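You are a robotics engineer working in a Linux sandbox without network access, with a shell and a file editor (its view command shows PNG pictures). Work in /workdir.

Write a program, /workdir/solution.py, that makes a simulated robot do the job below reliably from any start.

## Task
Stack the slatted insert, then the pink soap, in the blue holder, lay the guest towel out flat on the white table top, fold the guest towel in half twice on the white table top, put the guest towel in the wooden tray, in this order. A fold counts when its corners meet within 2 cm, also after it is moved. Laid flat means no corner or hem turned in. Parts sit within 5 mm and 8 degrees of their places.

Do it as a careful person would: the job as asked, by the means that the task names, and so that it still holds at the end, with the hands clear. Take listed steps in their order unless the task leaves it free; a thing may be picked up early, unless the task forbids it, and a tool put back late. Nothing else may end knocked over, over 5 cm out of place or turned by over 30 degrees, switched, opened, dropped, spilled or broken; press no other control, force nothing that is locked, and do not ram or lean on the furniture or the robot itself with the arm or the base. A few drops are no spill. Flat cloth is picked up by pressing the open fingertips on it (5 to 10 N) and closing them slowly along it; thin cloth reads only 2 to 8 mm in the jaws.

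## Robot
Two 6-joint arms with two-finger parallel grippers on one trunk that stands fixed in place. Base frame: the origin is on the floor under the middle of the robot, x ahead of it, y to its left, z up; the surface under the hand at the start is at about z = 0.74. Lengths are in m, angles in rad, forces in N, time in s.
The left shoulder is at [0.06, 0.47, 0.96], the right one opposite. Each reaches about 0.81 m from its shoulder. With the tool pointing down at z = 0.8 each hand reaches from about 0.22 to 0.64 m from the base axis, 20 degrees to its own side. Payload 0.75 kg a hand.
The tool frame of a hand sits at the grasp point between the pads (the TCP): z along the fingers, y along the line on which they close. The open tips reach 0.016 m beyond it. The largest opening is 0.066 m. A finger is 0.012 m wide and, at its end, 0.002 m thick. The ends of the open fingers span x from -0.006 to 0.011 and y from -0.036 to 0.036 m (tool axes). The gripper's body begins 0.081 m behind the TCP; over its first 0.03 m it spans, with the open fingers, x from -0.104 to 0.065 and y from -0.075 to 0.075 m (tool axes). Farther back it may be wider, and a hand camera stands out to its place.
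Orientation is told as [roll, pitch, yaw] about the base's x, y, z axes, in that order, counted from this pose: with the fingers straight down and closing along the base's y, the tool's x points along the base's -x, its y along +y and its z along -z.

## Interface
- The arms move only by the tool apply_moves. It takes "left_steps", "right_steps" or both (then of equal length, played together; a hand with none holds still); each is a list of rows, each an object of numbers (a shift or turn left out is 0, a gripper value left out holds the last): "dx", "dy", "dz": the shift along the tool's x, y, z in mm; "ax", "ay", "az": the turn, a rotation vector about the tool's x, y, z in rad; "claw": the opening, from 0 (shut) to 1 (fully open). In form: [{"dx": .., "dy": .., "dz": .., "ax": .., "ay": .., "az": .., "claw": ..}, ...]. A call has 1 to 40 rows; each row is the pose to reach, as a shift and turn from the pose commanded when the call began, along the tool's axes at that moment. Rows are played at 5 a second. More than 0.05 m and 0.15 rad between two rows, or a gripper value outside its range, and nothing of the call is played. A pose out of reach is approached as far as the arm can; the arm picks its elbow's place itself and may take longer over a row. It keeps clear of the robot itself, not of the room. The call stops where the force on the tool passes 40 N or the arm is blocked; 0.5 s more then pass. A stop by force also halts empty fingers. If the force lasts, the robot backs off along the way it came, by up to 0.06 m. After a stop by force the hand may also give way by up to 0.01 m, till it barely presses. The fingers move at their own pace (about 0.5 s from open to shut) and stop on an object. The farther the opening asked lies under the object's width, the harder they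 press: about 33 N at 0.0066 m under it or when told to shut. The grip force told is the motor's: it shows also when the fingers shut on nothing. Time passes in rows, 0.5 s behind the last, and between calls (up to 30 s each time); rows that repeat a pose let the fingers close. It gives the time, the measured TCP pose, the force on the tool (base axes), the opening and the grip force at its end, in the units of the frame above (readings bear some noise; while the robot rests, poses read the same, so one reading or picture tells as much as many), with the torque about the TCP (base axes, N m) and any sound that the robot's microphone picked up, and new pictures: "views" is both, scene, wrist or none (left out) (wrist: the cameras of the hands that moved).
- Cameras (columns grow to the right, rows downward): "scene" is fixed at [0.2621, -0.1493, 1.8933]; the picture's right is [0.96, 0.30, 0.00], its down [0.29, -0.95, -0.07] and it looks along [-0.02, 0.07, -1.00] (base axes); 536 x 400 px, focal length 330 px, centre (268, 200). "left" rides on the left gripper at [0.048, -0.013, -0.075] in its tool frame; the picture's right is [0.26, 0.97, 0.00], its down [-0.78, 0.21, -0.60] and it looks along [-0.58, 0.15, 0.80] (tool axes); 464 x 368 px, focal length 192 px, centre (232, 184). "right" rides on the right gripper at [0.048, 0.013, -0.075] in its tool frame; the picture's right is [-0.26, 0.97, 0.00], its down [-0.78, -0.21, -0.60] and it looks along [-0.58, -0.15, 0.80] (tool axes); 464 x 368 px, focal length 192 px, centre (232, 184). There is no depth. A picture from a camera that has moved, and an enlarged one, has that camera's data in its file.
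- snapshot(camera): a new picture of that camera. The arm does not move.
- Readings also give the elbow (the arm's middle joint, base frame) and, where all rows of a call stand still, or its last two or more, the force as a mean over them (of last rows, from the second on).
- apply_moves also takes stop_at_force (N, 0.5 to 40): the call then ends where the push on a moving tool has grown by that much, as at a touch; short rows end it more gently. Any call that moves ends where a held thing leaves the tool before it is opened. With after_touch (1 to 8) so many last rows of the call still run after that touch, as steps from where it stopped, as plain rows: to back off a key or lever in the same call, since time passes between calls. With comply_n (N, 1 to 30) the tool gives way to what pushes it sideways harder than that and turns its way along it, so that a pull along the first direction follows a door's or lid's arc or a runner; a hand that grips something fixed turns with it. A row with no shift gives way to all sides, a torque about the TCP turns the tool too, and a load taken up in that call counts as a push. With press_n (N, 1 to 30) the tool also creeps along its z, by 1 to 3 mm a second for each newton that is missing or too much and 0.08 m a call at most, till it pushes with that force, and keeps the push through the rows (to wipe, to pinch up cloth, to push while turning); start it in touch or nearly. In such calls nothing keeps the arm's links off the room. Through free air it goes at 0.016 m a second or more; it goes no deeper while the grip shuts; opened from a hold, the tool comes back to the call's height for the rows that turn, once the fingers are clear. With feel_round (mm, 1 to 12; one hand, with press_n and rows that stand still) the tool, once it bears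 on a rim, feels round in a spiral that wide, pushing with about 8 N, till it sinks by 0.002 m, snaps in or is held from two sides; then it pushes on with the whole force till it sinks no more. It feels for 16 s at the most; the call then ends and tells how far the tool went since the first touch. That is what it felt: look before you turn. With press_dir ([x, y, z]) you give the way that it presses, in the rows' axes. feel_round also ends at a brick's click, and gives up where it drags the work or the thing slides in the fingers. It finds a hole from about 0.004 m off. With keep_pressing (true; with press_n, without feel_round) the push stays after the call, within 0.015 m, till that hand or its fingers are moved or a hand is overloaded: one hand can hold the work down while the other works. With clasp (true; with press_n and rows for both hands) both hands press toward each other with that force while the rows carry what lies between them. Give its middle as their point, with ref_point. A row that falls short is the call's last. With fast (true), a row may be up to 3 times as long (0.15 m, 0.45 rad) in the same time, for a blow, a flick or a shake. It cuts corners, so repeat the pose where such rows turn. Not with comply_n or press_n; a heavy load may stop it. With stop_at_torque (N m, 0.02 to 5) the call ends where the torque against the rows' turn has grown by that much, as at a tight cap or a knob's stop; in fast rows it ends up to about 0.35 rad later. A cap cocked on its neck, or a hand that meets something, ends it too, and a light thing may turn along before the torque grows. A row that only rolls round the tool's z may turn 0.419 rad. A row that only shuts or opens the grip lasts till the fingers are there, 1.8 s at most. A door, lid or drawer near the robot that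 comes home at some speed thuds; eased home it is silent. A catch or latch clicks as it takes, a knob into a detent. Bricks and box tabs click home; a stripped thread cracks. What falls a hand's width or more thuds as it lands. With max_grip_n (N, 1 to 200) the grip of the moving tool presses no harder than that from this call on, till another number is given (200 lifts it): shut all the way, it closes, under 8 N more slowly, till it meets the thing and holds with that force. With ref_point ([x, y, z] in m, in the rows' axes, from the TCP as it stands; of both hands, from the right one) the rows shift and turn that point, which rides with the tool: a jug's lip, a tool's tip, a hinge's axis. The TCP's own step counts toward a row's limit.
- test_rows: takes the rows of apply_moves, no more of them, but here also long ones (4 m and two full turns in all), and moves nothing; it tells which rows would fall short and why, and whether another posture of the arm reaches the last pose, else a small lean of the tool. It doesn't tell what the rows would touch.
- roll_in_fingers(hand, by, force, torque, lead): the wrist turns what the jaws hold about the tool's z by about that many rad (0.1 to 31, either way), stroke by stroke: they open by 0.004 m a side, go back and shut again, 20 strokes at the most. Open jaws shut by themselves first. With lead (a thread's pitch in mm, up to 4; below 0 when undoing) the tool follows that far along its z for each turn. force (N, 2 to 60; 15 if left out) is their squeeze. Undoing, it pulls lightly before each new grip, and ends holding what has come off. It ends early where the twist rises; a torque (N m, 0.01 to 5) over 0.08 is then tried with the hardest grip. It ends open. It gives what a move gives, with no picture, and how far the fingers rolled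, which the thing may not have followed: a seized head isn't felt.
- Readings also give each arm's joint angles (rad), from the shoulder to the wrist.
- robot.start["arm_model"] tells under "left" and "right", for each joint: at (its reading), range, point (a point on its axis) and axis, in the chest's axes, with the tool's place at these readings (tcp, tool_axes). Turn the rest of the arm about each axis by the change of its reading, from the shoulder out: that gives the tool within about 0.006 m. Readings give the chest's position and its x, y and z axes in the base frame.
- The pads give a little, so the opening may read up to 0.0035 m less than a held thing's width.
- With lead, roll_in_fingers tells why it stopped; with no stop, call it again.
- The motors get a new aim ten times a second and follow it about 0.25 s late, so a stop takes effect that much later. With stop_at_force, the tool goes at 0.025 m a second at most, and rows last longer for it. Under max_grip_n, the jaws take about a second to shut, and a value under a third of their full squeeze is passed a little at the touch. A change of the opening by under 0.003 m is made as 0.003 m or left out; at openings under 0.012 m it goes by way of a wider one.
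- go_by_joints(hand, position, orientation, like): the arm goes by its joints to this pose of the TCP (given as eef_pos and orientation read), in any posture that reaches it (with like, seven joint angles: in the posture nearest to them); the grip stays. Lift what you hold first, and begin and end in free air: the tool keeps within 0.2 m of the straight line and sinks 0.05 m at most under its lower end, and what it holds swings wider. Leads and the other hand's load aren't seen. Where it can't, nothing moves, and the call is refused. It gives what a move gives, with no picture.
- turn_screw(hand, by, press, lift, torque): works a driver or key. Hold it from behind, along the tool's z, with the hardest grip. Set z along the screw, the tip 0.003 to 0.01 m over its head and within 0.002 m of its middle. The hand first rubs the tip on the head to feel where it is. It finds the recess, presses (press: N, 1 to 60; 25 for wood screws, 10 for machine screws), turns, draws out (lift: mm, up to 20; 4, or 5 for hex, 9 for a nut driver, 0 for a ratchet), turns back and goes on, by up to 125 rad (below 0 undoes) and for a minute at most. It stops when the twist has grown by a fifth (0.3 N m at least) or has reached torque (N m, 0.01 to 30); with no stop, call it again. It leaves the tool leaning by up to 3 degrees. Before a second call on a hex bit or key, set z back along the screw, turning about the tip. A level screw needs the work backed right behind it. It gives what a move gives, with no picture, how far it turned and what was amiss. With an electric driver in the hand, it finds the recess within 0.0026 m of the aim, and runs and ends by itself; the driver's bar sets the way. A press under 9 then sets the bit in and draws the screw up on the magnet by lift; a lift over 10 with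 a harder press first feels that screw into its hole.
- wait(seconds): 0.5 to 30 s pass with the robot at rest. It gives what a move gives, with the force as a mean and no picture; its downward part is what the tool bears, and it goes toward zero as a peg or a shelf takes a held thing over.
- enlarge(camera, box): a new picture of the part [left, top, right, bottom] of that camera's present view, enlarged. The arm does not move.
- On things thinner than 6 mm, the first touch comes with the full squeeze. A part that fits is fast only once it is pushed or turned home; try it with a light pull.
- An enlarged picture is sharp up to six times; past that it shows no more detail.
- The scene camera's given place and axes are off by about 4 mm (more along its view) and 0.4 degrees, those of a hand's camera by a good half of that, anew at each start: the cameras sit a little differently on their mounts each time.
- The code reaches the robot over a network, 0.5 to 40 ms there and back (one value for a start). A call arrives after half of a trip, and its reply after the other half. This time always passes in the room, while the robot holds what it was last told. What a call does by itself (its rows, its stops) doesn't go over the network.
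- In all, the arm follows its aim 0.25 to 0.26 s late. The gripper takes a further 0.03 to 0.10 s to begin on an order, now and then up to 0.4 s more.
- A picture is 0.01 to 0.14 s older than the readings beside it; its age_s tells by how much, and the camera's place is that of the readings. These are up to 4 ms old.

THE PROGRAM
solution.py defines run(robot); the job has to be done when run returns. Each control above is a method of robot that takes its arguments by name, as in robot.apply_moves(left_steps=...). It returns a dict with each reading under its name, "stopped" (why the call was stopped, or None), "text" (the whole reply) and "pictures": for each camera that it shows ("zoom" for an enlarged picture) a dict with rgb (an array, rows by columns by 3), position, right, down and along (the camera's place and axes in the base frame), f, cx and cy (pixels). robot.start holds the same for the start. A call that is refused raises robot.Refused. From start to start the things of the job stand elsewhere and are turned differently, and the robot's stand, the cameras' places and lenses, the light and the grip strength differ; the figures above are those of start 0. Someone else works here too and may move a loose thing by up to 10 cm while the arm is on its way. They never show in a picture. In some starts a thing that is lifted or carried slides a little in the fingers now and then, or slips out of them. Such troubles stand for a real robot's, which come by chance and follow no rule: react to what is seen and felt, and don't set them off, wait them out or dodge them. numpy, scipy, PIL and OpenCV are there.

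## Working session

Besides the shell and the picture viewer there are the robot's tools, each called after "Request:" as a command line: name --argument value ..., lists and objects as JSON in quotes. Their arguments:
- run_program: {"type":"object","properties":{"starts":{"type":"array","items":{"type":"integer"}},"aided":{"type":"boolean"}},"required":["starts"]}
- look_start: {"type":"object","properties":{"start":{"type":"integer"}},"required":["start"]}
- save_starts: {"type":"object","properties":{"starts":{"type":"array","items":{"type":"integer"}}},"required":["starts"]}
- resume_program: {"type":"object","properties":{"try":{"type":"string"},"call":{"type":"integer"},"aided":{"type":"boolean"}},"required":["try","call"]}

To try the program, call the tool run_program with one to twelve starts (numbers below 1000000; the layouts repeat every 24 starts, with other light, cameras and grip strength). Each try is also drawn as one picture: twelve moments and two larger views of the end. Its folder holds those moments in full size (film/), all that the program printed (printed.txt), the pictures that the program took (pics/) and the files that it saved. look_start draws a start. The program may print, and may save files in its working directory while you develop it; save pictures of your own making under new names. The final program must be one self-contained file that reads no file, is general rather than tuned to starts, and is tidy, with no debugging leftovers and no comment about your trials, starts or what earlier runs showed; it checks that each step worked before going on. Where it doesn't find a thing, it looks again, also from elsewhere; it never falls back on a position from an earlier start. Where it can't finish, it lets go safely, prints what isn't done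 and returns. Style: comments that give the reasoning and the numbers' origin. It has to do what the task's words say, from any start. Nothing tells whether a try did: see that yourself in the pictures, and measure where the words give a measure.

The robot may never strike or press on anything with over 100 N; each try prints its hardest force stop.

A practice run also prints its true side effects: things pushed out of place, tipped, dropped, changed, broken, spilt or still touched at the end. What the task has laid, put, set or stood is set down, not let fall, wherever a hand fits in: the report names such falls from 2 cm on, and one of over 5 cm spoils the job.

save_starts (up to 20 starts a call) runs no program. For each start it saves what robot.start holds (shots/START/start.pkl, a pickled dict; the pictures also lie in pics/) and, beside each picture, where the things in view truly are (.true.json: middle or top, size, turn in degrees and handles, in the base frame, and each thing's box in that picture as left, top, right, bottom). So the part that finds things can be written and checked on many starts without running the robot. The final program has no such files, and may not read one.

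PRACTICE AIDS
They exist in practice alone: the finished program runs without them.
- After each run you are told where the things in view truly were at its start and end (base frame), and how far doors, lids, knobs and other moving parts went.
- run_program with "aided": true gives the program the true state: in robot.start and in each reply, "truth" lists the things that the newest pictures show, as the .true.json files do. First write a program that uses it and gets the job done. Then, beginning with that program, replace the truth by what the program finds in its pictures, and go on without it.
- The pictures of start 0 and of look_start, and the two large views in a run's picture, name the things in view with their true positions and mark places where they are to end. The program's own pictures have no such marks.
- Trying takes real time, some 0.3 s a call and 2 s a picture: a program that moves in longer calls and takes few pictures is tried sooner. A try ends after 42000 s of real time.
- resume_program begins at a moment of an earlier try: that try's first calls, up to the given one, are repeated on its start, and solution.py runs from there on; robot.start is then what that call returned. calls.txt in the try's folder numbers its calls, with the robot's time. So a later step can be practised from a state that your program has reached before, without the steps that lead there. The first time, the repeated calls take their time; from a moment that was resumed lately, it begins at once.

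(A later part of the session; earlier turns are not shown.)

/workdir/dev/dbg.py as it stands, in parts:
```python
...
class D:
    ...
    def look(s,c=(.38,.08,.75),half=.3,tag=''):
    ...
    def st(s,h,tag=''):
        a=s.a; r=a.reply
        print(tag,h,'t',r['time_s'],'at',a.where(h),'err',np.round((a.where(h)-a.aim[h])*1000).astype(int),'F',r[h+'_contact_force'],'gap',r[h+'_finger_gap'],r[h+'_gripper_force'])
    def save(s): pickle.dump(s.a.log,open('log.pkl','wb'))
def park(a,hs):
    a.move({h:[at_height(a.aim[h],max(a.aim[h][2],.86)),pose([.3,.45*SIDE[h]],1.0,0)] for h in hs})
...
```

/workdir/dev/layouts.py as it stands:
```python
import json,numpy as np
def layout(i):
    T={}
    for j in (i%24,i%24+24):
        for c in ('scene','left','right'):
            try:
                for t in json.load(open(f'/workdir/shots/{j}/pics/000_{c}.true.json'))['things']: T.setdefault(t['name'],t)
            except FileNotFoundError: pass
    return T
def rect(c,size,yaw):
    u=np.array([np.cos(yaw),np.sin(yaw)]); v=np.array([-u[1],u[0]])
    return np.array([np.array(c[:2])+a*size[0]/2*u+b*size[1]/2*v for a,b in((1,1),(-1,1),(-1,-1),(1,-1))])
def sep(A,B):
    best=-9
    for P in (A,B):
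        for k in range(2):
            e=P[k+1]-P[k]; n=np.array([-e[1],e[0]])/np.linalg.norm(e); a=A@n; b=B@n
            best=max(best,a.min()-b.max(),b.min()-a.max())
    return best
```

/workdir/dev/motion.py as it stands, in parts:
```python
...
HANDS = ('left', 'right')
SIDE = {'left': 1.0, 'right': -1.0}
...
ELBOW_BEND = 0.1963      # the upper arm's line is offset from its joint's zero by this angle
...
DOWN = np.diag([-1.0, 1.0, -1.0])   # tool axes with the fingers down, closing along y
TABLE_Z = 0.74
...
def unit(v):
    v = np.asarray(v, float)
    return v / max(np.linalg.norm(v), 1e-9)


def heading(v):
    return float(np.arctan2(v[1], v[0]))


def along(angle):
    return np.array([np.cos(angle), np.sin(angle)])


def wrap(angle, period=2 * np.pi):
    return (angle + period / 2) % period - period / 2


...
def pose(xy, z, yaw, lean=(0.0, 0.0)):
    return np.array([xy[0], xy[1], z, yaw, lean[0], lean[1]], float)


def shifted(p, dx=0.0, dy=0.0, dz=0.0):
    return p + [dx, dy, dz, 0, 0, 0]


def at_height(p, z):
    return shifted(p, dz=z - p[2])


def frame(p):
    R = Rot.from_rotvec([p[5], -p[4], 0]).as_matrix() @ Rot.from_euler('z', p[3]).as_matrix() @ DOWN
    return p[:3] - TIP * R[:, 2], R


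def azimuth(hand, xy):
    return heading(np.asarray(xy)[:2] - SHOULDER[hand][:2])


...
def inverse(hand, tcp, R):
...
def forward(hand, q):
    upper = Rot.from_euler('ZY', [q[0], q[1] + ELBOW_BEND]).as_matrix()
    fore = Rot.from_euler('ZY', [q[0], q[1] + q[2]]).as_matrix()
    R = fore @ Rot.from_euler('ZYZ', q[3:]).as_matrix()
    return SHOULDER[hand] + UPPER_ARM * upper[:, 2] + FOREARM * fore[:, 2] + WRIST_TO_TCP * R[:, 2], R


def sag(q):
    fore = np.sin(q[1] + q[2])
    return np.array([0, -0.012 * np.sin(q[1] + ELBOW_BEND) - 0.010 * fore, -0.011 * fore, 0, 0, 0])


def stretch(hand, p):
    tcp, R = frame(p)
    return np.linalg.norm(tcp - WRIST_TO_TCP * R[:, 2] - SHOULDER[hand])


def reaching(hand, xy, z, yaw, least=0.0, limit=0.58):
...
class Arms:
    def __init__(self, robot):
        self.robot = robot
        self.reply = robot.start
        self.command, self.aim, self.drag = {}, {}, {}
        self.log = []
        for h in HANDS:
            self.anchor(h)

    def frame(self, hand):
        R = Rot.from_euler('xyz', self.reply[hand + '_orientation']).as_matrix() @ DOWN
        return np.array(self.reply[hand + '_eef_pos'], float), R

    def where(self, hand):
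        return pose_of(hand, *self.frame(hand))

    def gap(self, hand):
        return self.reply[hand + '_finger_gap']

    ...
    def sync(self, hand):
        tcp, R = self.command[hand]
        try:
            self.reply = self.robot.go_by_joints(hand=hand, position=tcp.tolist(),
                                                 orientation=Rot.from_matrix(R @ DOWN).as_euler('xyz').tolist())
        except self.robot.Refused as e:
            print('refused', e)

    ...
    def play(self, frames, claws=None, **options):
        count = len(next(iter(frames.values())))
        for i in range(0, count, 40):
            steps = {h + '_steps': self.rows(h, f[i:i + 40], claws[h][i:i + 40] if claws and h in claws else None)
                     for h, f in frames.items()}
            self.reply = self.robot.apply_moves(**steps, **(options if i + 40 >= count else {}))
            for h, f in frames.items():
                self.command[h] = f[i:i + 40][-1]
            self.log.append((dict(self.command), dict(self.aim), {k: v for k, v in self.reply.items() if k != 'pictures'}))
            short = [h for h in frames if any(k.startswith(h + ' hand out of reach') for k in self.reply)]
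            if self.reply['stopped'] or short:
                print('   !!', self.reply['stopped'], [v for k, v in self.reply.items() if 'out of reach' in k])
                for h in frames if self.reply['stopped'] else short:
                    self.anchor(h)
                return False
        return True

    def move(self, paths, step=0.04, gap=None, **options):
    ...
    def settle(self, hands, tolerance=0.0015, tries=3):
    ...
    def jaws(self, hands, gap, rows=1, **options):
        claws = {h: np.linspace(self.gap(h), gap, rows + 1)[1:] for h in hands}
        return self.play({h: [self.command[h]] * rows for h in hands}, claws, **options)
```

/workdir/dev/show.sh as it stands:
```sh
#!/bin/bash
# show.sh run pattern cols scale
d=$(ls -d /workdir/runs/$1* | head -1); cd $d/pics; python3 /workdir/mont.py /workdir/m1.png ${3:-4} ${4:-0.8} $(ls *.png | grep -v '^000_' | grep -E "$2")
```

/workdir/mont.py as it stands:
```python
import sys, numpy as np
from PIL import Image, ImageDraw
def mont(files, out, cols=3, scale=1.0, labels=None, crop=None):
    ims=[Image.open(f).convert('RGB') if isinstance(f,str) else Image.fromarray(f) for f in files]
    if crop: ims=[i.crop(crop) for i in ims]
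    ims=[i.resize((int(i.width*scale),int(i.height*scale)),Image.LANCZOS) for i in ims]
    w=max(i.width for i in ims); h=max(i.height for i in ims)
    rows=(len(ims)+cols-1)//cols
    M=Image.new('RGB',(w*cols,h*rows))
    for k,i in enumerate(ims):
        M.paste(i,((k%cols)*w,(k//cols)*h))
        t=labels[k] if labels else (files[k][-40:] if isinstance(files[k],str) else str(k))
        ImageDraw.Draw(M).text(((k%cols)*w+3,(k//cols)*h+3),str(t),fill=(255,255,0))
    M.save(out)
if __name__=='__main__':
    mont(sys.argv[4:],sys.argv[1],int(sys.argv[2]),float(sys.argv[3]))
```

```bash
cd /workdir; cat runs/008*/printed.txt | grep -v towel | cut -c1-250 ; dev/show.sh 008 'left|zoom' 7 0.5
```

```text
stretch 0.48537708632752424
down left t 12.5 at [ 0.489  0.243  0.748 -0.017  0.002 -0.002] err [-1 -1  1  0  2 -2] F [0.1, 0.2, 5.0] gap 0.0248 0.0
shut left t 15.4 at [ 0.488  0.243  0.747 -0.014 -0.    -0.002] err [-1 -1  0  3  0 -2] F [1.2, 0.7, 6.2] gap 0.005 14.8
up left t 16.5 at [ 0.486  0.244  0.771 -0.014 -0.01   0.004] err [ -4   0  -4   3 -10   4] F [-0.2, 1.4, -3.3] gap 0.0047 13.2
lifted [([0.485, 0.216, 0.77], -6.0, 4), ([0.586, 0.35, 0.748], 55.0, 0), ([0.435, 0.051, 0.753], -3.0, 0)]
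holder moved [([0.527, 0.275, 0.748], -6.0, 0), ([0.586, 0.35, 0.748], 55.0, 0), ([0.435, 0.051, 0.753], -3.0, 0)]
stretch 0.5395172749782903
down left t 27.5 at [ 0.586  0.35   0.745  0.967  0.002 -0.005] err [ 0  0 -1  7  2 -5] F [-0.2, -0.3, -0.1] gap 0.0659 0.0
shut left t 30.4 at [ 0.585  0.351  0.743  0.969 -0.001 -0.002] err [-1  1 -3  9 -1 -2] F [-2.0, 0.0, 1.8] gap 0.0497 12.7
up left t 31.5 at [ 0.585  0.352  0.771  0.974 -0.011  0.001] err [ -1   2  -4  14 -11   1] F [-0.5, 0.0, -2.9] gap 0.0497 13.1
lifted [([0.527, 0.275, 0.748], -6.0, 0), ([0.586, 0.352, 0.776], 54.0, 1), ([0.435, 0.051, 0.753], -3.0, 0)]
above [([0.527, 0.275, 0.748], -6.0, 0), ([0.528, 0.277, 0.77], -7.0, 4), ([0.435, 0.051, 0.753], -3.0, 0)]
placed left t 39.0 at [ 0.527  0.275  0.754 -0.11   0.007 -0.004] err [ 0  0  4 -5  7 -4] F [-1.8, 0.6, 9.2] gap 0.0497 13.5
slatted insert [([0.525, 0.273, 0.748], -6.0, 0), ([0.526, 0.276, 0.754], -6.0, 0), ([0.435, 0.051, 0.753], -3.0, 0)]
stretch 0.5623067579177756
down left t 50.2 at [ 0.435  0.05   0.746 -0.049 -0.    -0.002] err [ 0 -1  0  3  0 -2] F [0.1, -0.4, 1.4] gap 0.0655 0.0
shut left t 53.0 at [ 0.433  0.049  0.744 -0.049  0.002 -0.003] err [-2 -2 -2  3  2 -3] F [2.4, -3.1, 3.7] gap 0.0455 13.3
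up left t 54.1 at [ 0.432  0.05   0.771 -0.049 -0.005  0.002] err [-3 -1 -4  3 -5  2] F [1.9, -2.8, -3.3] gap 0.0455 13.2
lifted [([0.525, 0.273, 0.748], -6.0, 0), ([0.526, 0.276, 0.754], -6.0, 0), ([0.434, 0.052, 0.78], -3.0, 0)]
above [([0.525, 0.273, 0.748], -6.0, 0), ([0.526, 0.276, 0.754], -6.0, 0), ([0.526, 0.277, 0.794], -8.0, 2)]
placed left t 63.1 at [ 0.527  0.275  0.767 -0.111  0.002 -0.002] err [ 0  0 -1 -6  2 -2] F [0.8, -0.2, 0.7] gap 0.0455 13.1
guest soap [([0.525, 0.273, 0.748], -6.0, 0), ([0.526, 0.276, 0.754], -6.0, 0), ([0.525, 0.277, 0.776], -8.0, 0)]
pushed left t 79.7 at [ 0.517  0.158  0.75  -1.669  0.004 -0.001] err [ 3  3  2  7  4 -1] F [-5.5, 5.2, 3.4] gap 0.0454 0.1
pushed [([0.508, 0.126, 0.748], -10.0, 0), ([0.51, 0.129, 0.754], -10.0, 0), ([0.508, 0.121, 0.776], -10.0, 0)]
```

View /workdir/m1.png

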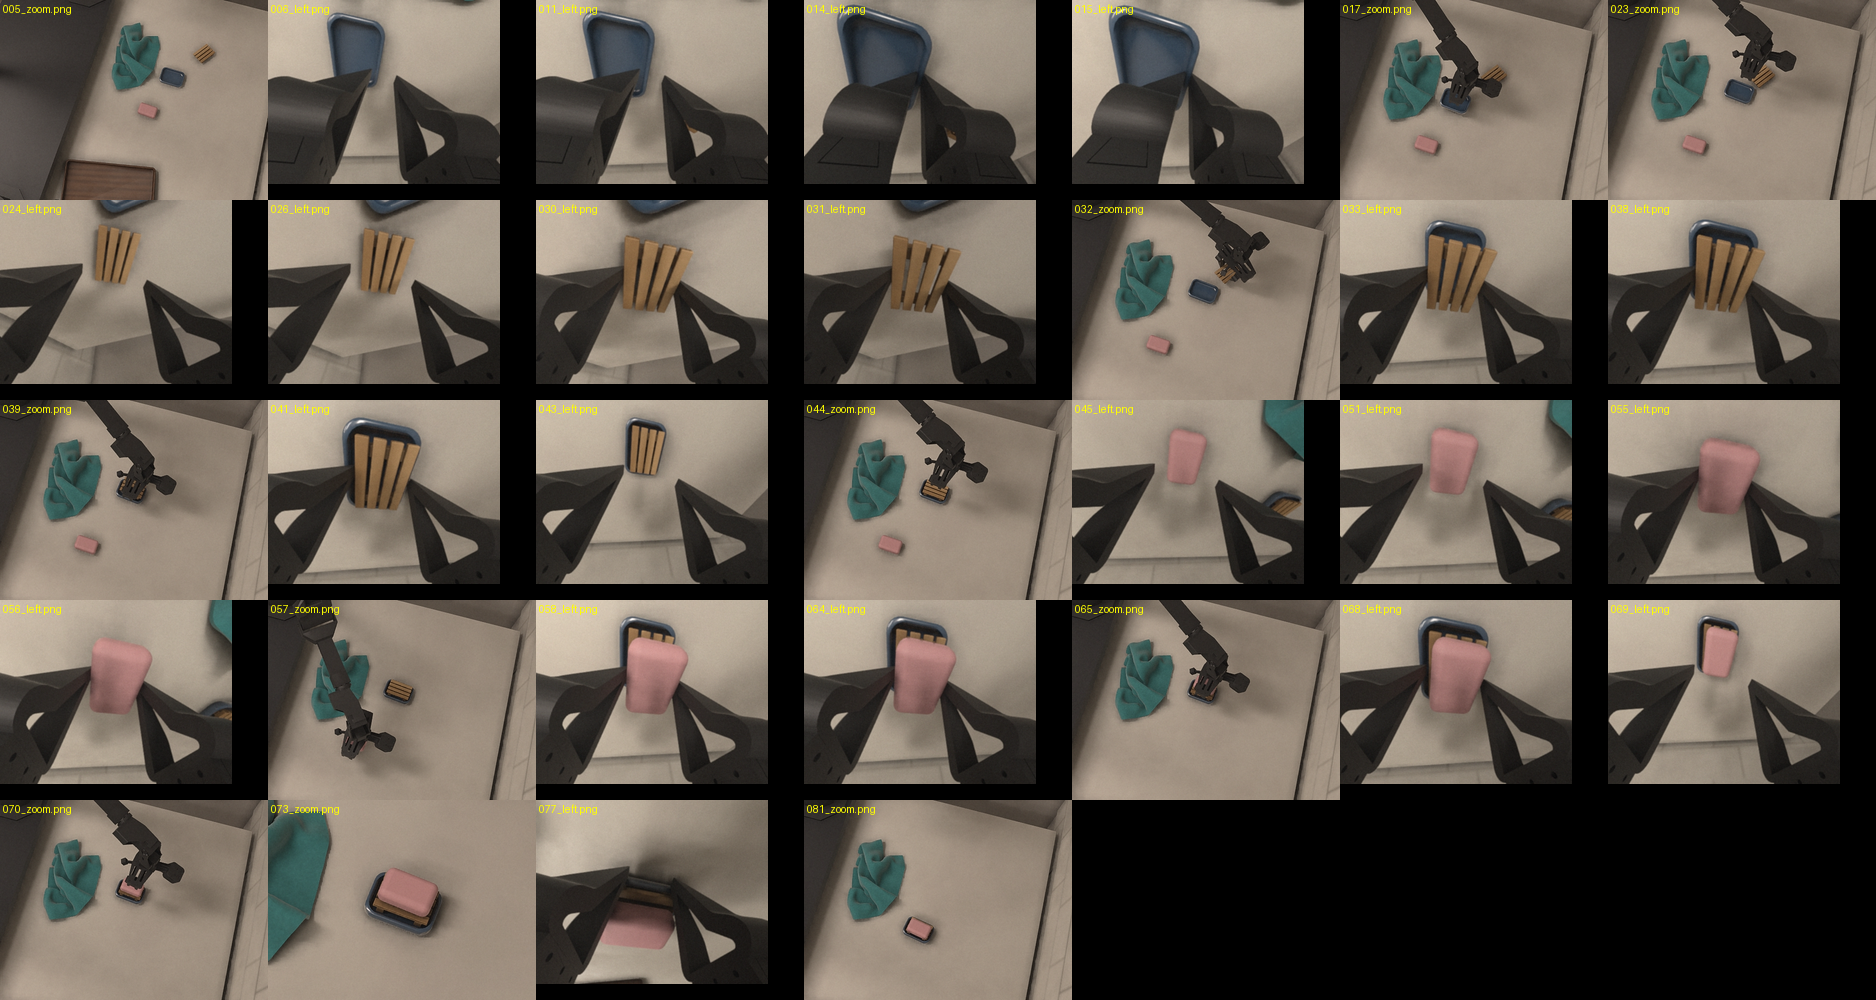

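```bash
cd /workdir
python3 - <<'E'
import sys; sys.path.insert(0,'dev')
import pickle,glob,numpy as np
from motion import *
np.set_printoptions(precision=4,suppress=True,linewidth=170)
def jac(h,q):
    p,R=forward(h,q); J=[]
    for j in range(6):
        d=np.zeros(6); d[j]=1e-5; p2,R2=forward(h,q+d); J.append(np.r_[(p2-p),Rot.from_matrix(R2@R.T).as_rotvec()]/1e-5)
    return np.array(J).T
for run in ('006','008','007'):
  L=pickle.load(open(glob.glob(f'runs/{run}*/log.pkl')[0],'rb'))
  for h in HANDS:
    E=[];T=[];Q=[]
    for l in L[1:]:
        c,r=l[0],l[-1]
        if r['stopped']: break
        R=Rot.from_euler('xyz',r[h+'_orientation']).as_matrix()@DOWN
        qm=inverse(h,np.array(r[h+'_eef_pos']),R); qc=inverse(h,*c[h])
        T.append(-jac(h,qm).T@np.r_[r[h+'_contact_force'],r[h+'_torque']]); E.append(qc-qm); Q.append(qm)
    E,T,Q=map(np.array,(E,T,Q))
    if len(E)<20 or Q.std(0).max()<.05: continue
    print(run,h,len(E))
    for j in range(6):
        X=np.c_[T[:,j],np.ones(len(E))]
        if j==1: X=np.c_[T[:,j],np.sin(Q[:,1]+ELBOW_BEND),np.sin(Q[:,1]+Q[:,2])]
        if j==2: X=np.c_[T[:,j],np.sin(Q[:,1]+Q[:,2])]
        w=np.linalg.lstsq(X,E[:,j],rcond=None)[0]; print('  j',j,w,'res',np.std(E[:,j]-X@w).round(4),'tau pct',np.percentile(T[:,j],[5,20,80,95]).round(2))
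E
```

```text
006 left 40
  j 0 [0.0086 0.    ] res 0.005 tau pct [-0.54 -0.27  0.24  0.43]
  j 1 [-0.0048  0.0065 -0.021 ] res 0.0087 tau pct [-0.78 -0.69  0.28  0.5 ]
  j 2 [ 0.0058 -0.0062] res 0.0055 tau pct [-1.63 -1.47  1.11  1.44]
  j 3 [-0.0001  0.    ] res 0.002 tau pct [-0.23 -0.1   0.14  0.22]
  j 4 [-0.0005 -0.0014] res 0.004 tau pct [-1.39 -1.07  0.8   0.99]
  j 5 [ 0.1024 -0.0001] res 0.0039 tau pct [-0.07 -0.04  0.05  0.07]
006 right 40
  j 0 [ 0.0069 -0.0007] res 0.0046 tau pct [-0.39 -0.16  0.14  0.25]
  j 1 [-0.0128  0.0041 -0.0213] res 0.0072 tau pct [-1.12 -0.84  0.3   0.44]
  j 2 [ 0.0086 -0.0111] res 0.0067 tau pct [-2.16 -1.8   1.32  1.67]
  j 3 [0.0006 0.0004] res 0.002 tau pct [-0.19 -0.07  0.08  0.16]
  j 4 [-0.0023  0.0006] res 0.0056 tau pct [-1.61 -1.37  0.76  1.27]
  j 5 [ 0.1244 -0.0003] res 0.0039 tau pct [-0.07 -0.04  0.05  0.07]
008 left 48
  j 0 [0.007  0.0001] res 0.0039 tau pct [-0.54 -0.17  0.22  0.27]
  j 1 [ 0.0061 -0.0055 -0.0167] res 0.0103 tau pct [-1.61 -0.96  1.37  3.42]
  j 2 [ 0.0066 -0.0103] res 0.0052 tau pct [-1.75 -0.91  1.15  1.74]
  j 3 [0.0061 0.0001] res 0.0017 tau pct [-0.19 -0.06  0.1   0.12]
  j 4 [-0.0005  0.0006] res 0.0043 tau pct [-1.03 -0.37  0.45  0.93]
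  j 5 [0.075 0.   ] res 0.0034 tau pct [-0.06 -0.04  0.05  0.09]
```

```bash
cd /workdir; cat > dev/fitk.py <<'E'
import sys; sys.path.insert(0,'/workdir/dev')
import pickle,glob,numpy as np
from motion import *
np.set_printoptions(precision=3,suppress=True,linewidth=170)
def jac(h,q):
    p,R=forward(h,q); J=[]
    for j in range(6):
        d=np.zeros(6); d[j]=1e-5; p2,R2=forward(h,q+d); J.append(np.r_[(p2-p),Rot.from_matrix(R2@R.T).as_rotvec()]/1e-5)
    return np.array(J).T
for run in sys.argv[1:]:
  L=pickle.load(open(glob.glob(f'/workdir/runs/{run}*/log.pkl')[0],'rb'))
  for h in HANDS:
    X=[];Y=[];Q=[];E=[]
    for l in L[1:]:
        c,r=l[0],l[-1]
        if r['stopped']: break
        R=Rot.from_euler('xyz',r[h+'_orientation']).as_matrix()@DOWN
        qm=inverse(h,np.array(r[h+'_eef_pos']),R); e=inverse(h,*c[h])-qm
        A=-np.linalg.pinv(jac(h,qm)[:3].T); su,sf=np.sin(qm[1]+ELBOW_BEND),np.sin(qm[1]+qm[2])
        X.append(np.c_[A*e,A[:,1]*su,A[:,1]*sf,A[:,2]*sf]); Y.append(r[h+'_contact_force']); Q.append(qm); E.append(e)
    if len(X)<20 or np.std(Q,0).max()<.05: continue
    X=np.vstack(X);Y=np.hstack(Y); w=np.linalg.lstsq(X,Y,rcond=None)[0]
    print(run,h,'K',w[:6],'sag',w[6:8]/w[1],w[8]/w[2],'res',np.std(Y-X@w).round(2),np.std(Y).round(2))
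E
python3 dev/fitk.py 006 008
```

```text
006 left K [ 2.859e+01  5.687e+01  2.138e+02  3.536e+01  2.052e+02 -1.661e+12] sag [-0.002  0.014] 0.0069962729047292165 res 1.41 2.77
006 right K [2.417e+01 4.179e+01 1.933e+02 5.925e+01 1.611e+02 1.869e+10] sag [-0.007  0.017] 0.009701825290741956 res 1.17 3.08
008 left K [3.296e+01 9.352e+01 1.453e+02 1.108e+02 1.413e+02 5.565e+11] sag [0.009 0.016] 0.010227916162778822 res 1.43 2.55
```

```bash
cd /workdir; cat >> dev/motion.py <<'E'

    def touch(self, hands, floor=TABLE_Z - 0.015):
        """Lower the hands in short steps till they stop following, which means that they rest on something."""
        going = list(hands)
        while going:
            before = {h: self.where(h)[2] for h in going}
            self.move({h: shifted(self.aim[h], dz=-0.004) for h in going}, step=0.002)
            for h in list(going):
                z = self.where(h)[2]
                if (before[h] - z < 0.0015 and z - self.aim[h][2] > 0.003) or self.aim[h][2] < floor:
                    going.remove(h)
        for h in hands:
            self.aim[h] = at_height(self.aim[h], self.where(h)[2])

    def press(self, hands, force):
        frames = {}
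        for h in hands:
            q = inverse(h, *frame(self.aim[h]))
            lever = np.array([forward(h, q + d)[0][2] - forward(h, q - d)[0][2] for d in np.eye(6) * 1e-4]) / 2e-4
            frames[h] = [forward(h, q + sag(q) + self.drag[h] - force * lever / STIFFNESS)] * 2
        return self.play(frames)
E
sed -i 's/^FRICTION = .*/&\nSTIFFNESS = np.array([43.0, 265.0, 227.0, 10.4, 37.0, 10.4])/' dev/motion.py
cat >> dev/dbg.py <<'E'
def pinch(d,P,op=.04,force=7,rows=6,views=None):
    a=d.a; V={'views':views} if views else {}
    a.move({h:[at_height(p,max(.82,min(.9,a.aim[h][2]))),at_height(p,.77)] for h,p in P.items()},gap=op); 
    a.move({h:at_height(p,.754+.011*np.linalg.norm(p[4:])) for h,p in P.items()},step=.005)
    a.settle(list(P),.002,2); a.touch(list(P)); a.press(list(P),force)
    for h in P: d.st(h,'down')
    a.jaws(list(P),0.,rows,max_grip_n=200); a.jaws(list(P),0.,1,**V)
    for h in P: d.st(h,'shut')
def seq(*L): return {h:[l[h] for l in L] for h in L[0]}
def outward(h,xy,yaw):
    az=azimuth(h,xy); yaw=az+np.clip(wrap(yaw-az),-2.8,2.8)
    for dy in np.arange(0,3,.1):
        y=yaw+np.sign(az-yaw)*dy
        for t in np.arange(0,.7,.02):
            p=pose(xy,TABLE_Z,y,along(y)*t)
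            if stretch(h,p)<.58: return p
E
cat > solution.py <<'E'
import sys; sys.path.insert(0,'/workdir/dev')
from dbg import *
def run(robot):
    a=Arms(robot); d=D(a)
    for h in HANDS: a.sync(h)
    park(a,HANDS)
    C=d.look(); m=np.array(d.truth['guest towel']['centre'])
    k=3; c=C[k]; u=unit((m-c)[:2])
    pinch(d,{'left':outward('left',c[:2]+u*.012,heading(-u))})
    p=a.aim['left']; X=.36
    a.move({'left':[at_height(p,.9),reaching('left',[X,.25],1.26,0.7,.5),reaching('left',[X,-.05],1.26,.7,.5)]}); d.st('left')
    a.move({'left':[reaching('left',[X,-.04],1.22,.7,.5),reaching('left',[X,.42],.775,1.2)]},step=.025); d.st('left')
    C=d.look(tag='dragged'); c=C[2]; u=unit(unit((C[3]-c)[:2])+unit((C[1]-c)[:2]))
    pinch(d,{'right':outward('right',c[:2]+u*.012,heading(-u))},views='wrist')
    yc=.1
    def both(x,z,w,yl,yr): return {'left':reaching('left',[x,yc+w/2],z,yl),'right':reaching('right',[x,yc-w/2],z,yr)}
    a.move({h:at_height(a.aim[h],.8) for h in HANDS})
    yl,yr=.78,-.78
    a.move(both(.35,1.07,.36,yl,yr),step=.02); d.look(tag='up')
    for w in (.38,):
        a.move(both(.25,1.05,w,yl,yr),views='wrist'); d.st('left');d.st('right'); d.look(tag='w %s'%w)
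    a.move(seq(both(.25,1.02,.38,yl,yr),both(.50,.77,.38,yl,yr),both(.53,.755,.38,yl,yr)),step=.02,views='wrist'); d.look(tag='laid')
    a.jaws(HANDS,.03,3)
    a.move({h:shifted(a.aim[h],.01,.01*SIDE[h],.03) for h in HANDS},step=.01)
    park(a,HANDS)
    d.look(tag='free')
    d.save()
E
```

```text
(no output)
```

Request:
run_program --starts '[18]' --aided true

```text
start 18: the program ran to its end; ended at 65 s after 35 calls; force stops 0; side effects: none; picture: runs/009_start18/film.png
truly, at the start (base frame, m): soap holder middle [0.678, 0.416, 0.748], turned -29.0 degrees; slatted insert middle [0.546, 0.459, 0.748], turned -128.0 degrees; guest soap middle [0.574, 0.293, 0.753], turned -2.0 degrees; guest towel middle [0.373, 0.267, 0.761], its own corners [[0.386, 0.364, 0.743], [0.324, 0.247, 0.743], [0.308, 0.224, 0.784], [0.485, 0.346, 0.743]], 26% lying open; white table top top [0.62, -0.02, 0.74], turned -90.0 degrees; towel tray top [0.536, -0.34, 0.746], turned -99.0 degrees; wooden tray middle [0.536, -0.34, 0.751], turned -99.0 degrees
truly, at the end (base frame, m): soap holder middle [0.678, 0.416, 0.748], turned -29.0 degrees; slatted insert middle [0.546, 0.459, 0.748], turned -128.0 degrees; guest soap middle [0.586, 0.297, 0.753], turned -2.0 degrees; guest towel middle [0.488, 0.031, 0.751], its own corners [[0.35, 0.15, 0.746], [0.418, -0.167, 0.744], [0.411, -0.08, 0.75], [0.608, 0.232, 0.743]], 53% lying open; white table top top [0.62, -0.02, 0.74], turned -90.0 degrees; towel tray top [0.536, -0.34, 0.746], turned -99.0 degrees; wooden tray middle [0.536, -0.34, 0.751], turned -99.0 degrees
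 towel {'top_z': 0.812, 'own_corners': [[0.386, 0.364, 0.743], [0.324, 0.247, 0.743], [0.308, 0.224, 0.784], [0.485, 0.346, 0.743]], 'lies_open': 0.26} [0.132, 0.05, 0.219, 0.101, 0.165, 0.189]
down left t 14.7 at [ 0.475  0.338  0.743  0.618  0.007 -0.001] err [ 0 -1  0  4  7 -1] F [-0.8, 1.7, 14.8] gap 0.0398 0.1
   !! stopped in row 3 (left hand): the held thing left the tool; the commanded pose is now the measured one []
shut left t 22.3 at [ 0.477  0.336  0.745  0.614  0.007 -0.001] err [ 1 -1  1 -2  0  3] F [-0.6, 0.6, 6.4] gap 0.0082 28.3
 left t 28.6 at [ 0.358 -0.051  1.253  0.701  0.52  -0.906] err [-2 -1 -7  1 -9 12] F [-2.7, 4.8, -4.4] gap 0.0036 32.8
 left t 34.8 at [ 0.359  0.419  0.774  1.204 -0.002  0.001] err [-1 -1 -1  4 -2  1] F [-0.3, -1.2, 0.4] gap 0.0036 32.5
dragged towel {'top_z': 0.788, 'own_corners': [[0.321, 0.29, 0.743], [0.377, -0.03, 0.745], [0.402, 0.133, 0.743], [0.361, 0.425, 0.762]], 'lies_open': 0.58} [0.325, 0.165, 0.295, 0.142, 0.177, 0.456]
down right t 44.0 at [0.39  0.133 0.755 0.564 0.516 0.363] err [  0   0  -2 -29 -14   5] F [0.1, -2.2, 9.3] gap 0.0399 0.1
shut right t 47.2 at [0.388 0.135 0.755 0.567 0.514 0.365] err [ -2   2  -2 -27 -16   7] F [1.4, 1.4, 9.0] gap 0.0077 20.5
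up towel {'top_z': 1.095, 'own_corners': [[0.332, 0.133, 0.902], [0.264, -0.098, 0.975], [0.271, -0.075, 1.004], [0.352, 0.273, 1.056]], 'lies_open': 0.2} [0.252, 0.038, 0.361, 0.209, 0.24, 0.39]
 left t 53.6 at [ 0.247  0.277  1.052  0.763  0.003 -0.033] err [ -3 -13   2 -17   3 -33] F [2.9, -15.1, 1.7] gap 0.0041 32.7
 right t 53.6 at [ 0.238 -0.078  1.049 -0.749 -0.001  0.03 ] err [-12  12  -1  31  -1  30] F [1.8, 18.4, 1.8] gap 0.007 18.9
w 0.38 towel {'top_z': 1.078, 'own_corners': [[0.217, 0.138, 0.897], [0.158, -0.099, 0.959], [0.165, -0.071, 0.985], [0.251, 0.28, 1.039]], 'lies_open': 0.21} [0.252, 0.039, 0.365, 0.204, 0.233, 0.398]
laid towel {'top_z': 0.796, 'own_corners': [[0.354, 0.149, 0.746], [0.417, -0.149, 0.76], [0.417, -0.075, 0.762], [0.529, 0.274, 0.746]], 'lies_open': 0.42} [0.305, 0.074, 0.367, 0.215, 0.233, 0.438]
free towel {'top_z': 0.787, 'own_corners': [[0.35, 0.15, 0.746], [0.418, -0.167, 0.744], [0.411, -0.08, 0.75], [0.608, 0.232, 0.743]], 'lies_open': 0.53} [0.324, 0.087, 0.369, 0.271, 0.238, 0.442]
```

```bash
cd /workdir; cat runs/009*/printed.txt | cut -c1-250 | head -8; tail -1 runs/009*/calls.txt; dev/show.sh 009 'zoom|left|right' 6 0.6
```

```text
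 towel {'top_z': 0.812, 'own_corners': [[0.386, 0.364, 0.743], [0.324, 0.247, 0.743], [0.308, 0.224, 0.784], [0.485, 0.346, 0.743]], 'lies_open': 0.26} [0.132, 0.05, 0.219, 0.101, 0.165, 0.189]
down left t 14.7 at [ 0.475  0.338  0.743  0.618  0.007 -0.001] err [ 0 -1  0  4  7 -1] F [-0.8, 1.7, 14.8] gap 0.0398 0.1
   !! stopped in row 3 (left hand): the held thing left the tool; the commanded pose is now the measured one []
shut left t 22.3 at [ 0.477  0.336  0.745  0.614  0.007 -0.001] err [ 1 -1  1 -2  0  3] F [-0.6, 0.6, 6.4] gap 0.0082 28.3
 left t 28.6 at [ 0.358 -0.051  1.253  0.701  0.52  -0.906] err [-2 -1 -7  1 -9 12] F [-2.7, 4.8, -4.4] gap 0.0036 32.8
 left t 34.8 at [ 0.359  0.419  0.774  1.204 -0.002  0.001] err [-1 -1 -1  4 -2  1] F [-0.3, -1.2, 0.4] gap 0.0036 32.5
dragged towel {'top_z': 0.788, 'own_corners': [[0.321, 0.29, 0.743], [0.377, -0.03, 0.745], [0.402, 0.133, 0.743], [0.361, 0.425, 0.762]], 'lies_open': 0.58} [0.325, 0.165, 0.295, 0.142, 0.177, 0.456]
down right t 44.0 at [0.39  0.133 0.755 0.564 0.516 0.363] err [  0   0  -2 -29 -14   5] F [0.1, -2.2, 9.3] gap 0.0399 0.1
35 65.5 s enlarge
```

View /workdir/m1.png

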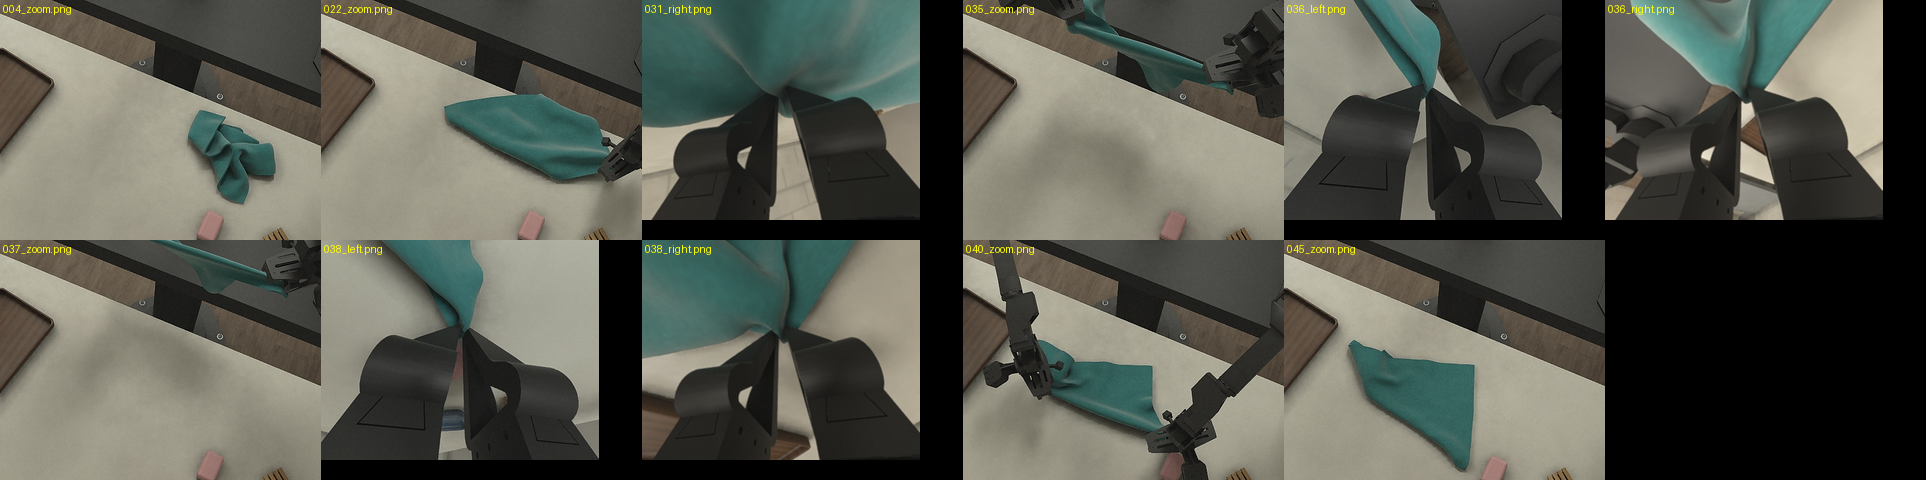

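```bash
cd /workdir; cat > solution.py <<'E'
import sys; sys.path.insert(0,'/workdir/dev')
from dbg import *
def run(robot):
    a=Arms(robot); d=D(a)
    a.reply=robot.wait(seconds=.5) if 0 else a.reply
    for h in HANDS: a.sync(h)
    C=d.look()
    cl,cr=C[0],C[1]
    pinch(d,{'left':outward('left',cl[:2]+along(-2.35)*.012,.78),'right':outward('right',cr[:2]+along(2.35)*.012,-.78)},views='wrist',force=5)
    yc=.135
    def both(x,z,w,yl,yr): return {'left':reaching('left',[x,yc+w/2],z,yl),'right':reaching('right',[x,yc-w/2],z,yr)}
    a.move({h:at_height(a.aim[h],.8) for h in HANDS},views='wrist')
    yl,yr=.78,-.78
    a.move(both(.33,1.07,.375,yl,yr),step=.02,views='wrist'); d.look(tag='up');d.st('left');d.st('right')
    a.move(seq(both(.25,1.05,.375,yl,yr),both(.26,1.02,.375,yl,yr),both(.50,.77,.375,yl,yr),both(.53,.752,.375,yl,yr)),step=.02,views='wrist'); d.look(tag='laid');d.st('left');d.st('right')
    a.jaws(HANDS,.03,3,views='wrist')
    a.move({h:shifted(a.aim[h],.005,.005*SIDE[h],.03) for h in HANDS},step=.01)
    park(a,HANDS)
    d.look(tag='free')
    d.save()
E
tail -3 runs/007*/calls.txt
python3 - <<'E'
import re
s=open('/workdir/dev/motion.py').read()
s=s.replace("self.reply = robot.start\n","self.reply = robot.start if 'left_eef_pos' in robot.start else robot.wait(seconds=0.5)\n")
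open('/workdir/dev/motion.py','w').write(s)
E
```

```text
33 60.2 s apply_moves
34 64.8 s apply_moves
35 64.8 s enlarge
```

Request:
resume_program --try "007_start3" --call 34 --aided true

```text
start 3: the program crashed; ended at 86 s after 16 calls; force stops 1, the hardest at 40 N; side effects: guest towel is still touched; picture: runs/010_start3/film.png
truly, at the start (base frame, m): soap holder middle [0.629, 0.221, 0.748], turned -28.0 degrees; slatted insert middle [0.513, 0.506, 0.748], turned 166.0 degrees; guest soap middle [0.664, 0.379, 0.753], turned 119.0 degrees; guest towel middle [0.306, 0.349, 0.761], its own corners [[0.305, 0.44, 0.743], [0.262, 0.318, 0.743], [0.317, 0.212, 0.743], [0.381, 0.451, 0.743]], 28% lying open; white table top top [0.57, 0.03, 0.74], turned -90.0 degrees; towel tray top [0.564, -0.248, 0.746], turned -107.0 degrees; wooden tray middle [0.564, -0.248, 0.751], turned -107.0 degrees
truly, at the end (base frame, m): soap holder middle [0.629, 0.221, 0.748], turned -28.0 degrees; slatted insert middle [0.513, 0.506, 0.748], turned 166.0 degrees; guest soap middle [0.664, 0.379, 0.753], turned 119.0 degrees; guest towel middle [0.314, 0.124, 0.745], its own corners [[0.433, 0.319, 0.752], [0.414, -0.066, 0.756], [0.261, -0.037, 0.777], [0.302, 0.314, 0.756]], 70% lying open; white table top top [0.57, 0.03, 0.74], turned -90.0 degrees; towel tray top [0.564, -0.248, 0.746], turned -107.0 degrees; wooden tray middle [0.564, -0.248, 0.751], turned -107.0 degrees
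 towel {'top_z': 0.777, 'own_corners': [[0.433, 0.321, 0.743], [0.425, -0.074, 0.745], [0.263, -0.039, 0.777], [0.293, 0.316, 0.755]], 'lies_open': 0.77} [0.395, 0.169, 0.357, 0.141, 0.4, 0.412]
down left t 78.2 at [ 0.424  0.312  0.743  0.78   0.003 -0.   ] err [-1  0  0  0  3  0] F [-0.5, -0.4, 11.3] gap 0.0403 0.0
down right t 78.2 at [ 0.417 -0.065  0.741 -0.787  0.003  0.003] err [ 0  0  0 -7  3  3] F [0.1, -0.1, 8.9] gap 0.04 0.1
shut left t 86.1 at [ 0.424  0.31   0.743  0.782  0.002 -0.005] err [-1 -3  0  2  2 -5] F [-1.0, -1.0, 11.6] gap 0.0067 5.2
shut right t 86.1 at [ 0.414 -0.061  0.741 -0.785 -0.     0.01 ] err [-3  4  0 -5  0 10] F [0.5, 0.6, 7.0] gap 0.0022 33.1
Traceback (most recent call last):
  File "solution.py", line 12, in run
    a.move({h:at_height(a.aim[h],.8) for h in HANDS},views='wrist')
    ~~~~~~^^^^^^^^^^^^^^^^^^^^^^^^^^^^^^^^^^^^^^^^^^^^^^^^^^^^^^^^^
  File "/workdir/dev/motion.py", line 193, in move
    return self.play(frames, claws, **options)
           ~~~~~~~~~^^^^^^^^^^^^^^^^^^^^^^^^^^
  File "/workdir/dev/motion.py", line 159, in play
    self.reply = self.robot.apply_moves(**steps, **(options if i + 40 >= count else {}))
                 ~~~~~~~~~~~~~~~~~~~~~~^^^^^^^^^^^^^^^^^^^^^^^^^^^^^^^^^^^^^^^^^^^^^^^^^
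Refused: row 1 steps farther than a row can; nothing moved
```

```bash
cd /workdir; tail -2 runs/010*/calls.txt; dev/show.sh 010 'zoom|left|right' 6 0.6
```

```text
48 85.4 s apply_moves
49 86.1 s apply_moves
```

View /workdir/m1.png

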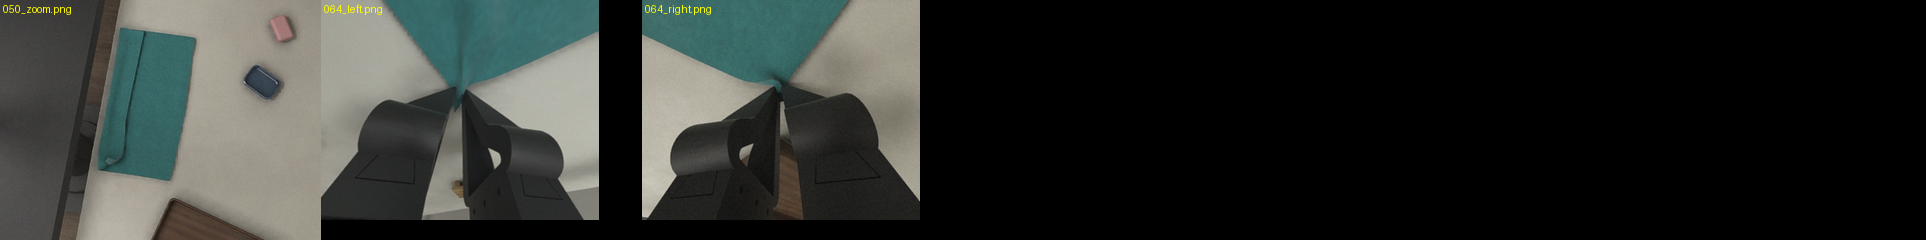

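```bash
cd /workdir; python3 - <<'E'
s=open('/workdir/dev/motion.py').read()
s=s.replace("""        count = len(next(iter(frames.values())))
        for i in range(0, count, 40):
""","""        if any(np.linalg.norm(f[0][0] - self.command[h][0]) > 0.045 or
               Rot.from_matrix(f[0][1].T @ self.command[h][1]).magnitude() > 0.14 for h, f in frames.items()):
            frames = {h: [midway(self.command[h], f[0])] + f for h, f in frames.items()}
            return self.play(frames, claws and {h: [c[0], *c] for h, c in claws.items()}, **options)
        count = len(next(iter(frames.values())))
        for i in range(0, count, 40):
""")
s=s.replace("""def azimuth(""","""def midway(a, b):
    return (a[0] + b[0]) / 2, a[1] @ Rot.from_rotvec(Rot.from_matrix(a[1].T @ b[1]).as_rotvec() / 2).as_matrix()


def azimuth(""")
s=s.replace("""        claws = {h: np.linspace(self.gap(h), gap, rows + 1)[1:] for h in hands}
""","""        claws = {h: [*np.linspace(self.gap(h), max(gap, 0.015), rows + 1)[1:-1], gap] for h in hands}
""")
open('/workdir/dev/motion.py','w').write(s)
s=open('/workdir/dev/dbg.py').read()
s=s.replace("a.jaws(list(P),0.,rows,max_grip_n=200); a.jaws(list(P),0.,1,**V)","a.jaws(list(P),0.,rows,**V)").replace("force=7,rows=6","force=5,rows=4")
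open('/workdir/dev/dbg.py','w').write(s)
E
```

```text
(no output)
```

Request:
resume_program --try "007_start3" --call 34 --aided true

```text
start 3: the program ran to its end; ended at 100 s after 23 calls; force stops 0; side effects: none; picture: runs/011_start3/film.png
truly, at the start (base frame, m): soap holder middle [0.629, 0.221, 0.748], turned -28.0 degrees; slatted insert middle [0.513, 0.506, 0.748], turned 166.0 degrees; guest soap middle [0.664, 0.379, 0.753], turned 119.0 degrees; guest towel middle [0.306, 0.349, 0.761], its own corners [[0.305, 0.44, 0.743], [0.262, 0.318, 0.743], [0.317, 0.212, 0.743], [0.381, 0.451, 0.743]], 28% lying open; white table top top [0.57, 0.03, 0.74], turned -90.0 degrees; towel tray top [0.564, -0.248, 0.746], turned -107.0 degrees; wooden tray middle [0.564, -0.248, 0.751], turned -107.0 degrees
truly, at the end (base frame, m): soap holder middle [0.629, 0.221, 0.748], turned -28.0 degrees; slatted insert middle [0.513, 0.506, 0.748], turned 166.0 degrees; guest soap middle [0.664, 0.379, 0.753], turned 119.0 degrees; guest towel middle [0.405, 0.132, 0.743], its own corners [[0.543, 0.329, 0.747], [0.546, -0.06, 0.743], [0.309, -0.051, 0.743], [0.272, 0.329, 0.743]], 95% lying open; white table top top [0.57, 0.03, 0.74], turned -90.0 degrees; towel tray top [0.564, -0.248, 0.746], turned -107.0 degrees; wooden tray middle [0.564, -0.248, 0.751], turned -107.0 degrees
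 towel {'top_z': 0.777, 'own_corners': [[0.433, 0.321, 0.743], [0.425, -0.074, 0.745], [0.263, -0.039, 0.777], [0.293, 0.316, 0.755]], 'lies_open': 0.77} [0.395, 0.169, 0.357, 0.141, 0.4, 0.412]
down left t 78.2 at [ 0.424  0.312  0.743  0.78   0.005 -0.001] err [-1 -1  0  0  5 -1] F [-2.0, -0.5, 12.5] gap 0.0403 0.1
down right t 78.2 at [ 0.416 -0.065  0.741 -0.784  0.001  0.006] err [ 0  0  0 -4  1  6] F [0.2, -0.2, 8.9] gap 0.04 0.8
shut left t 81.5 at [ 0.423  0.309  0.743  0.778  0.003 -0.003] err [-1 -3  0 -2  3 -3] F [-1.0, -0.8, 10.8] gap 0.0041 32.5
shut right t 81.5 at [ 0.415 -0.062  0.741 -0.785  0.002  0.012] err [-2  4  0 -5  2 12] F [0.7, 1.2, 8.5] gap 0.0033 33.4
up towel {'top_z': 1.076, 'own_corners': [[0.343, 0.333, 1.076], [0.335, -0.061, 1.072], [0.291, -0.032, 0.861], [0.293, 0.335, 0.829]], 'lies_open': 0.19} [0.394, 0.217, 0.368, 0.252, 0.427, 0.467]
 left t 86.1 at [ 0.329  0.32   1.071  0.77   0.005 -0.011] err [ -1  -3   1 -10   5 -11] F [-0.2, -2.5, -1.4] gap 0.0037 32.7
 right t 86.1 at [ 0.327 -0.049  1.066 -0.776  0.039  0.067] err [-3  3 -4  4 -5  0] F [-2.7, -1.9, -2.8] gap 0.003 33.3
laid towel {'top_z': 0.768, 'own_corners': [[0.542, 0.329, 0.758], [0.539, -0.06, 0.764], [0.309, -0.051, 0.743], [0.273, 0.329, 0.743]], 'lies_open': 0.93} [0.389, 0.231, 0.382, 0.269, 0.446, 0.472]
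 left t 92.1 at [ 0.53   0.319  0.752  0.775  0.004 -0.001] err [ 0 -4  0 -5  4 -1] F [-3.4, -0.5, 0.3] gap 0.0037 33.7
 right t 92.1 at [ 0.531 -0.047  0.757 -0.769  0.196  0.182] err [ 1  6  5 11 16 23] F [0.4, 1.4, 1.7] gap 0.0026 32.6
free towel {'top_z': 0.765, 'own_corners': [[0.543, 0.329, 0.747], [0.546, -0.06, 0.743], [0.309, -0.051, 0.743], [0.272, 0.329, 0.743]], 'lies_open': 0.95} [0.389, 0.237, 0.382, 0.271, 0.446, 0.476]
```

```bash
cd /workdir; tail -2 runs/011*/calls.txt; dev/show.sh 011 'zoom|left|right' 6 0.6
```

```text
56 99.5 s apply_moves
57 99.5 s enlarge
```

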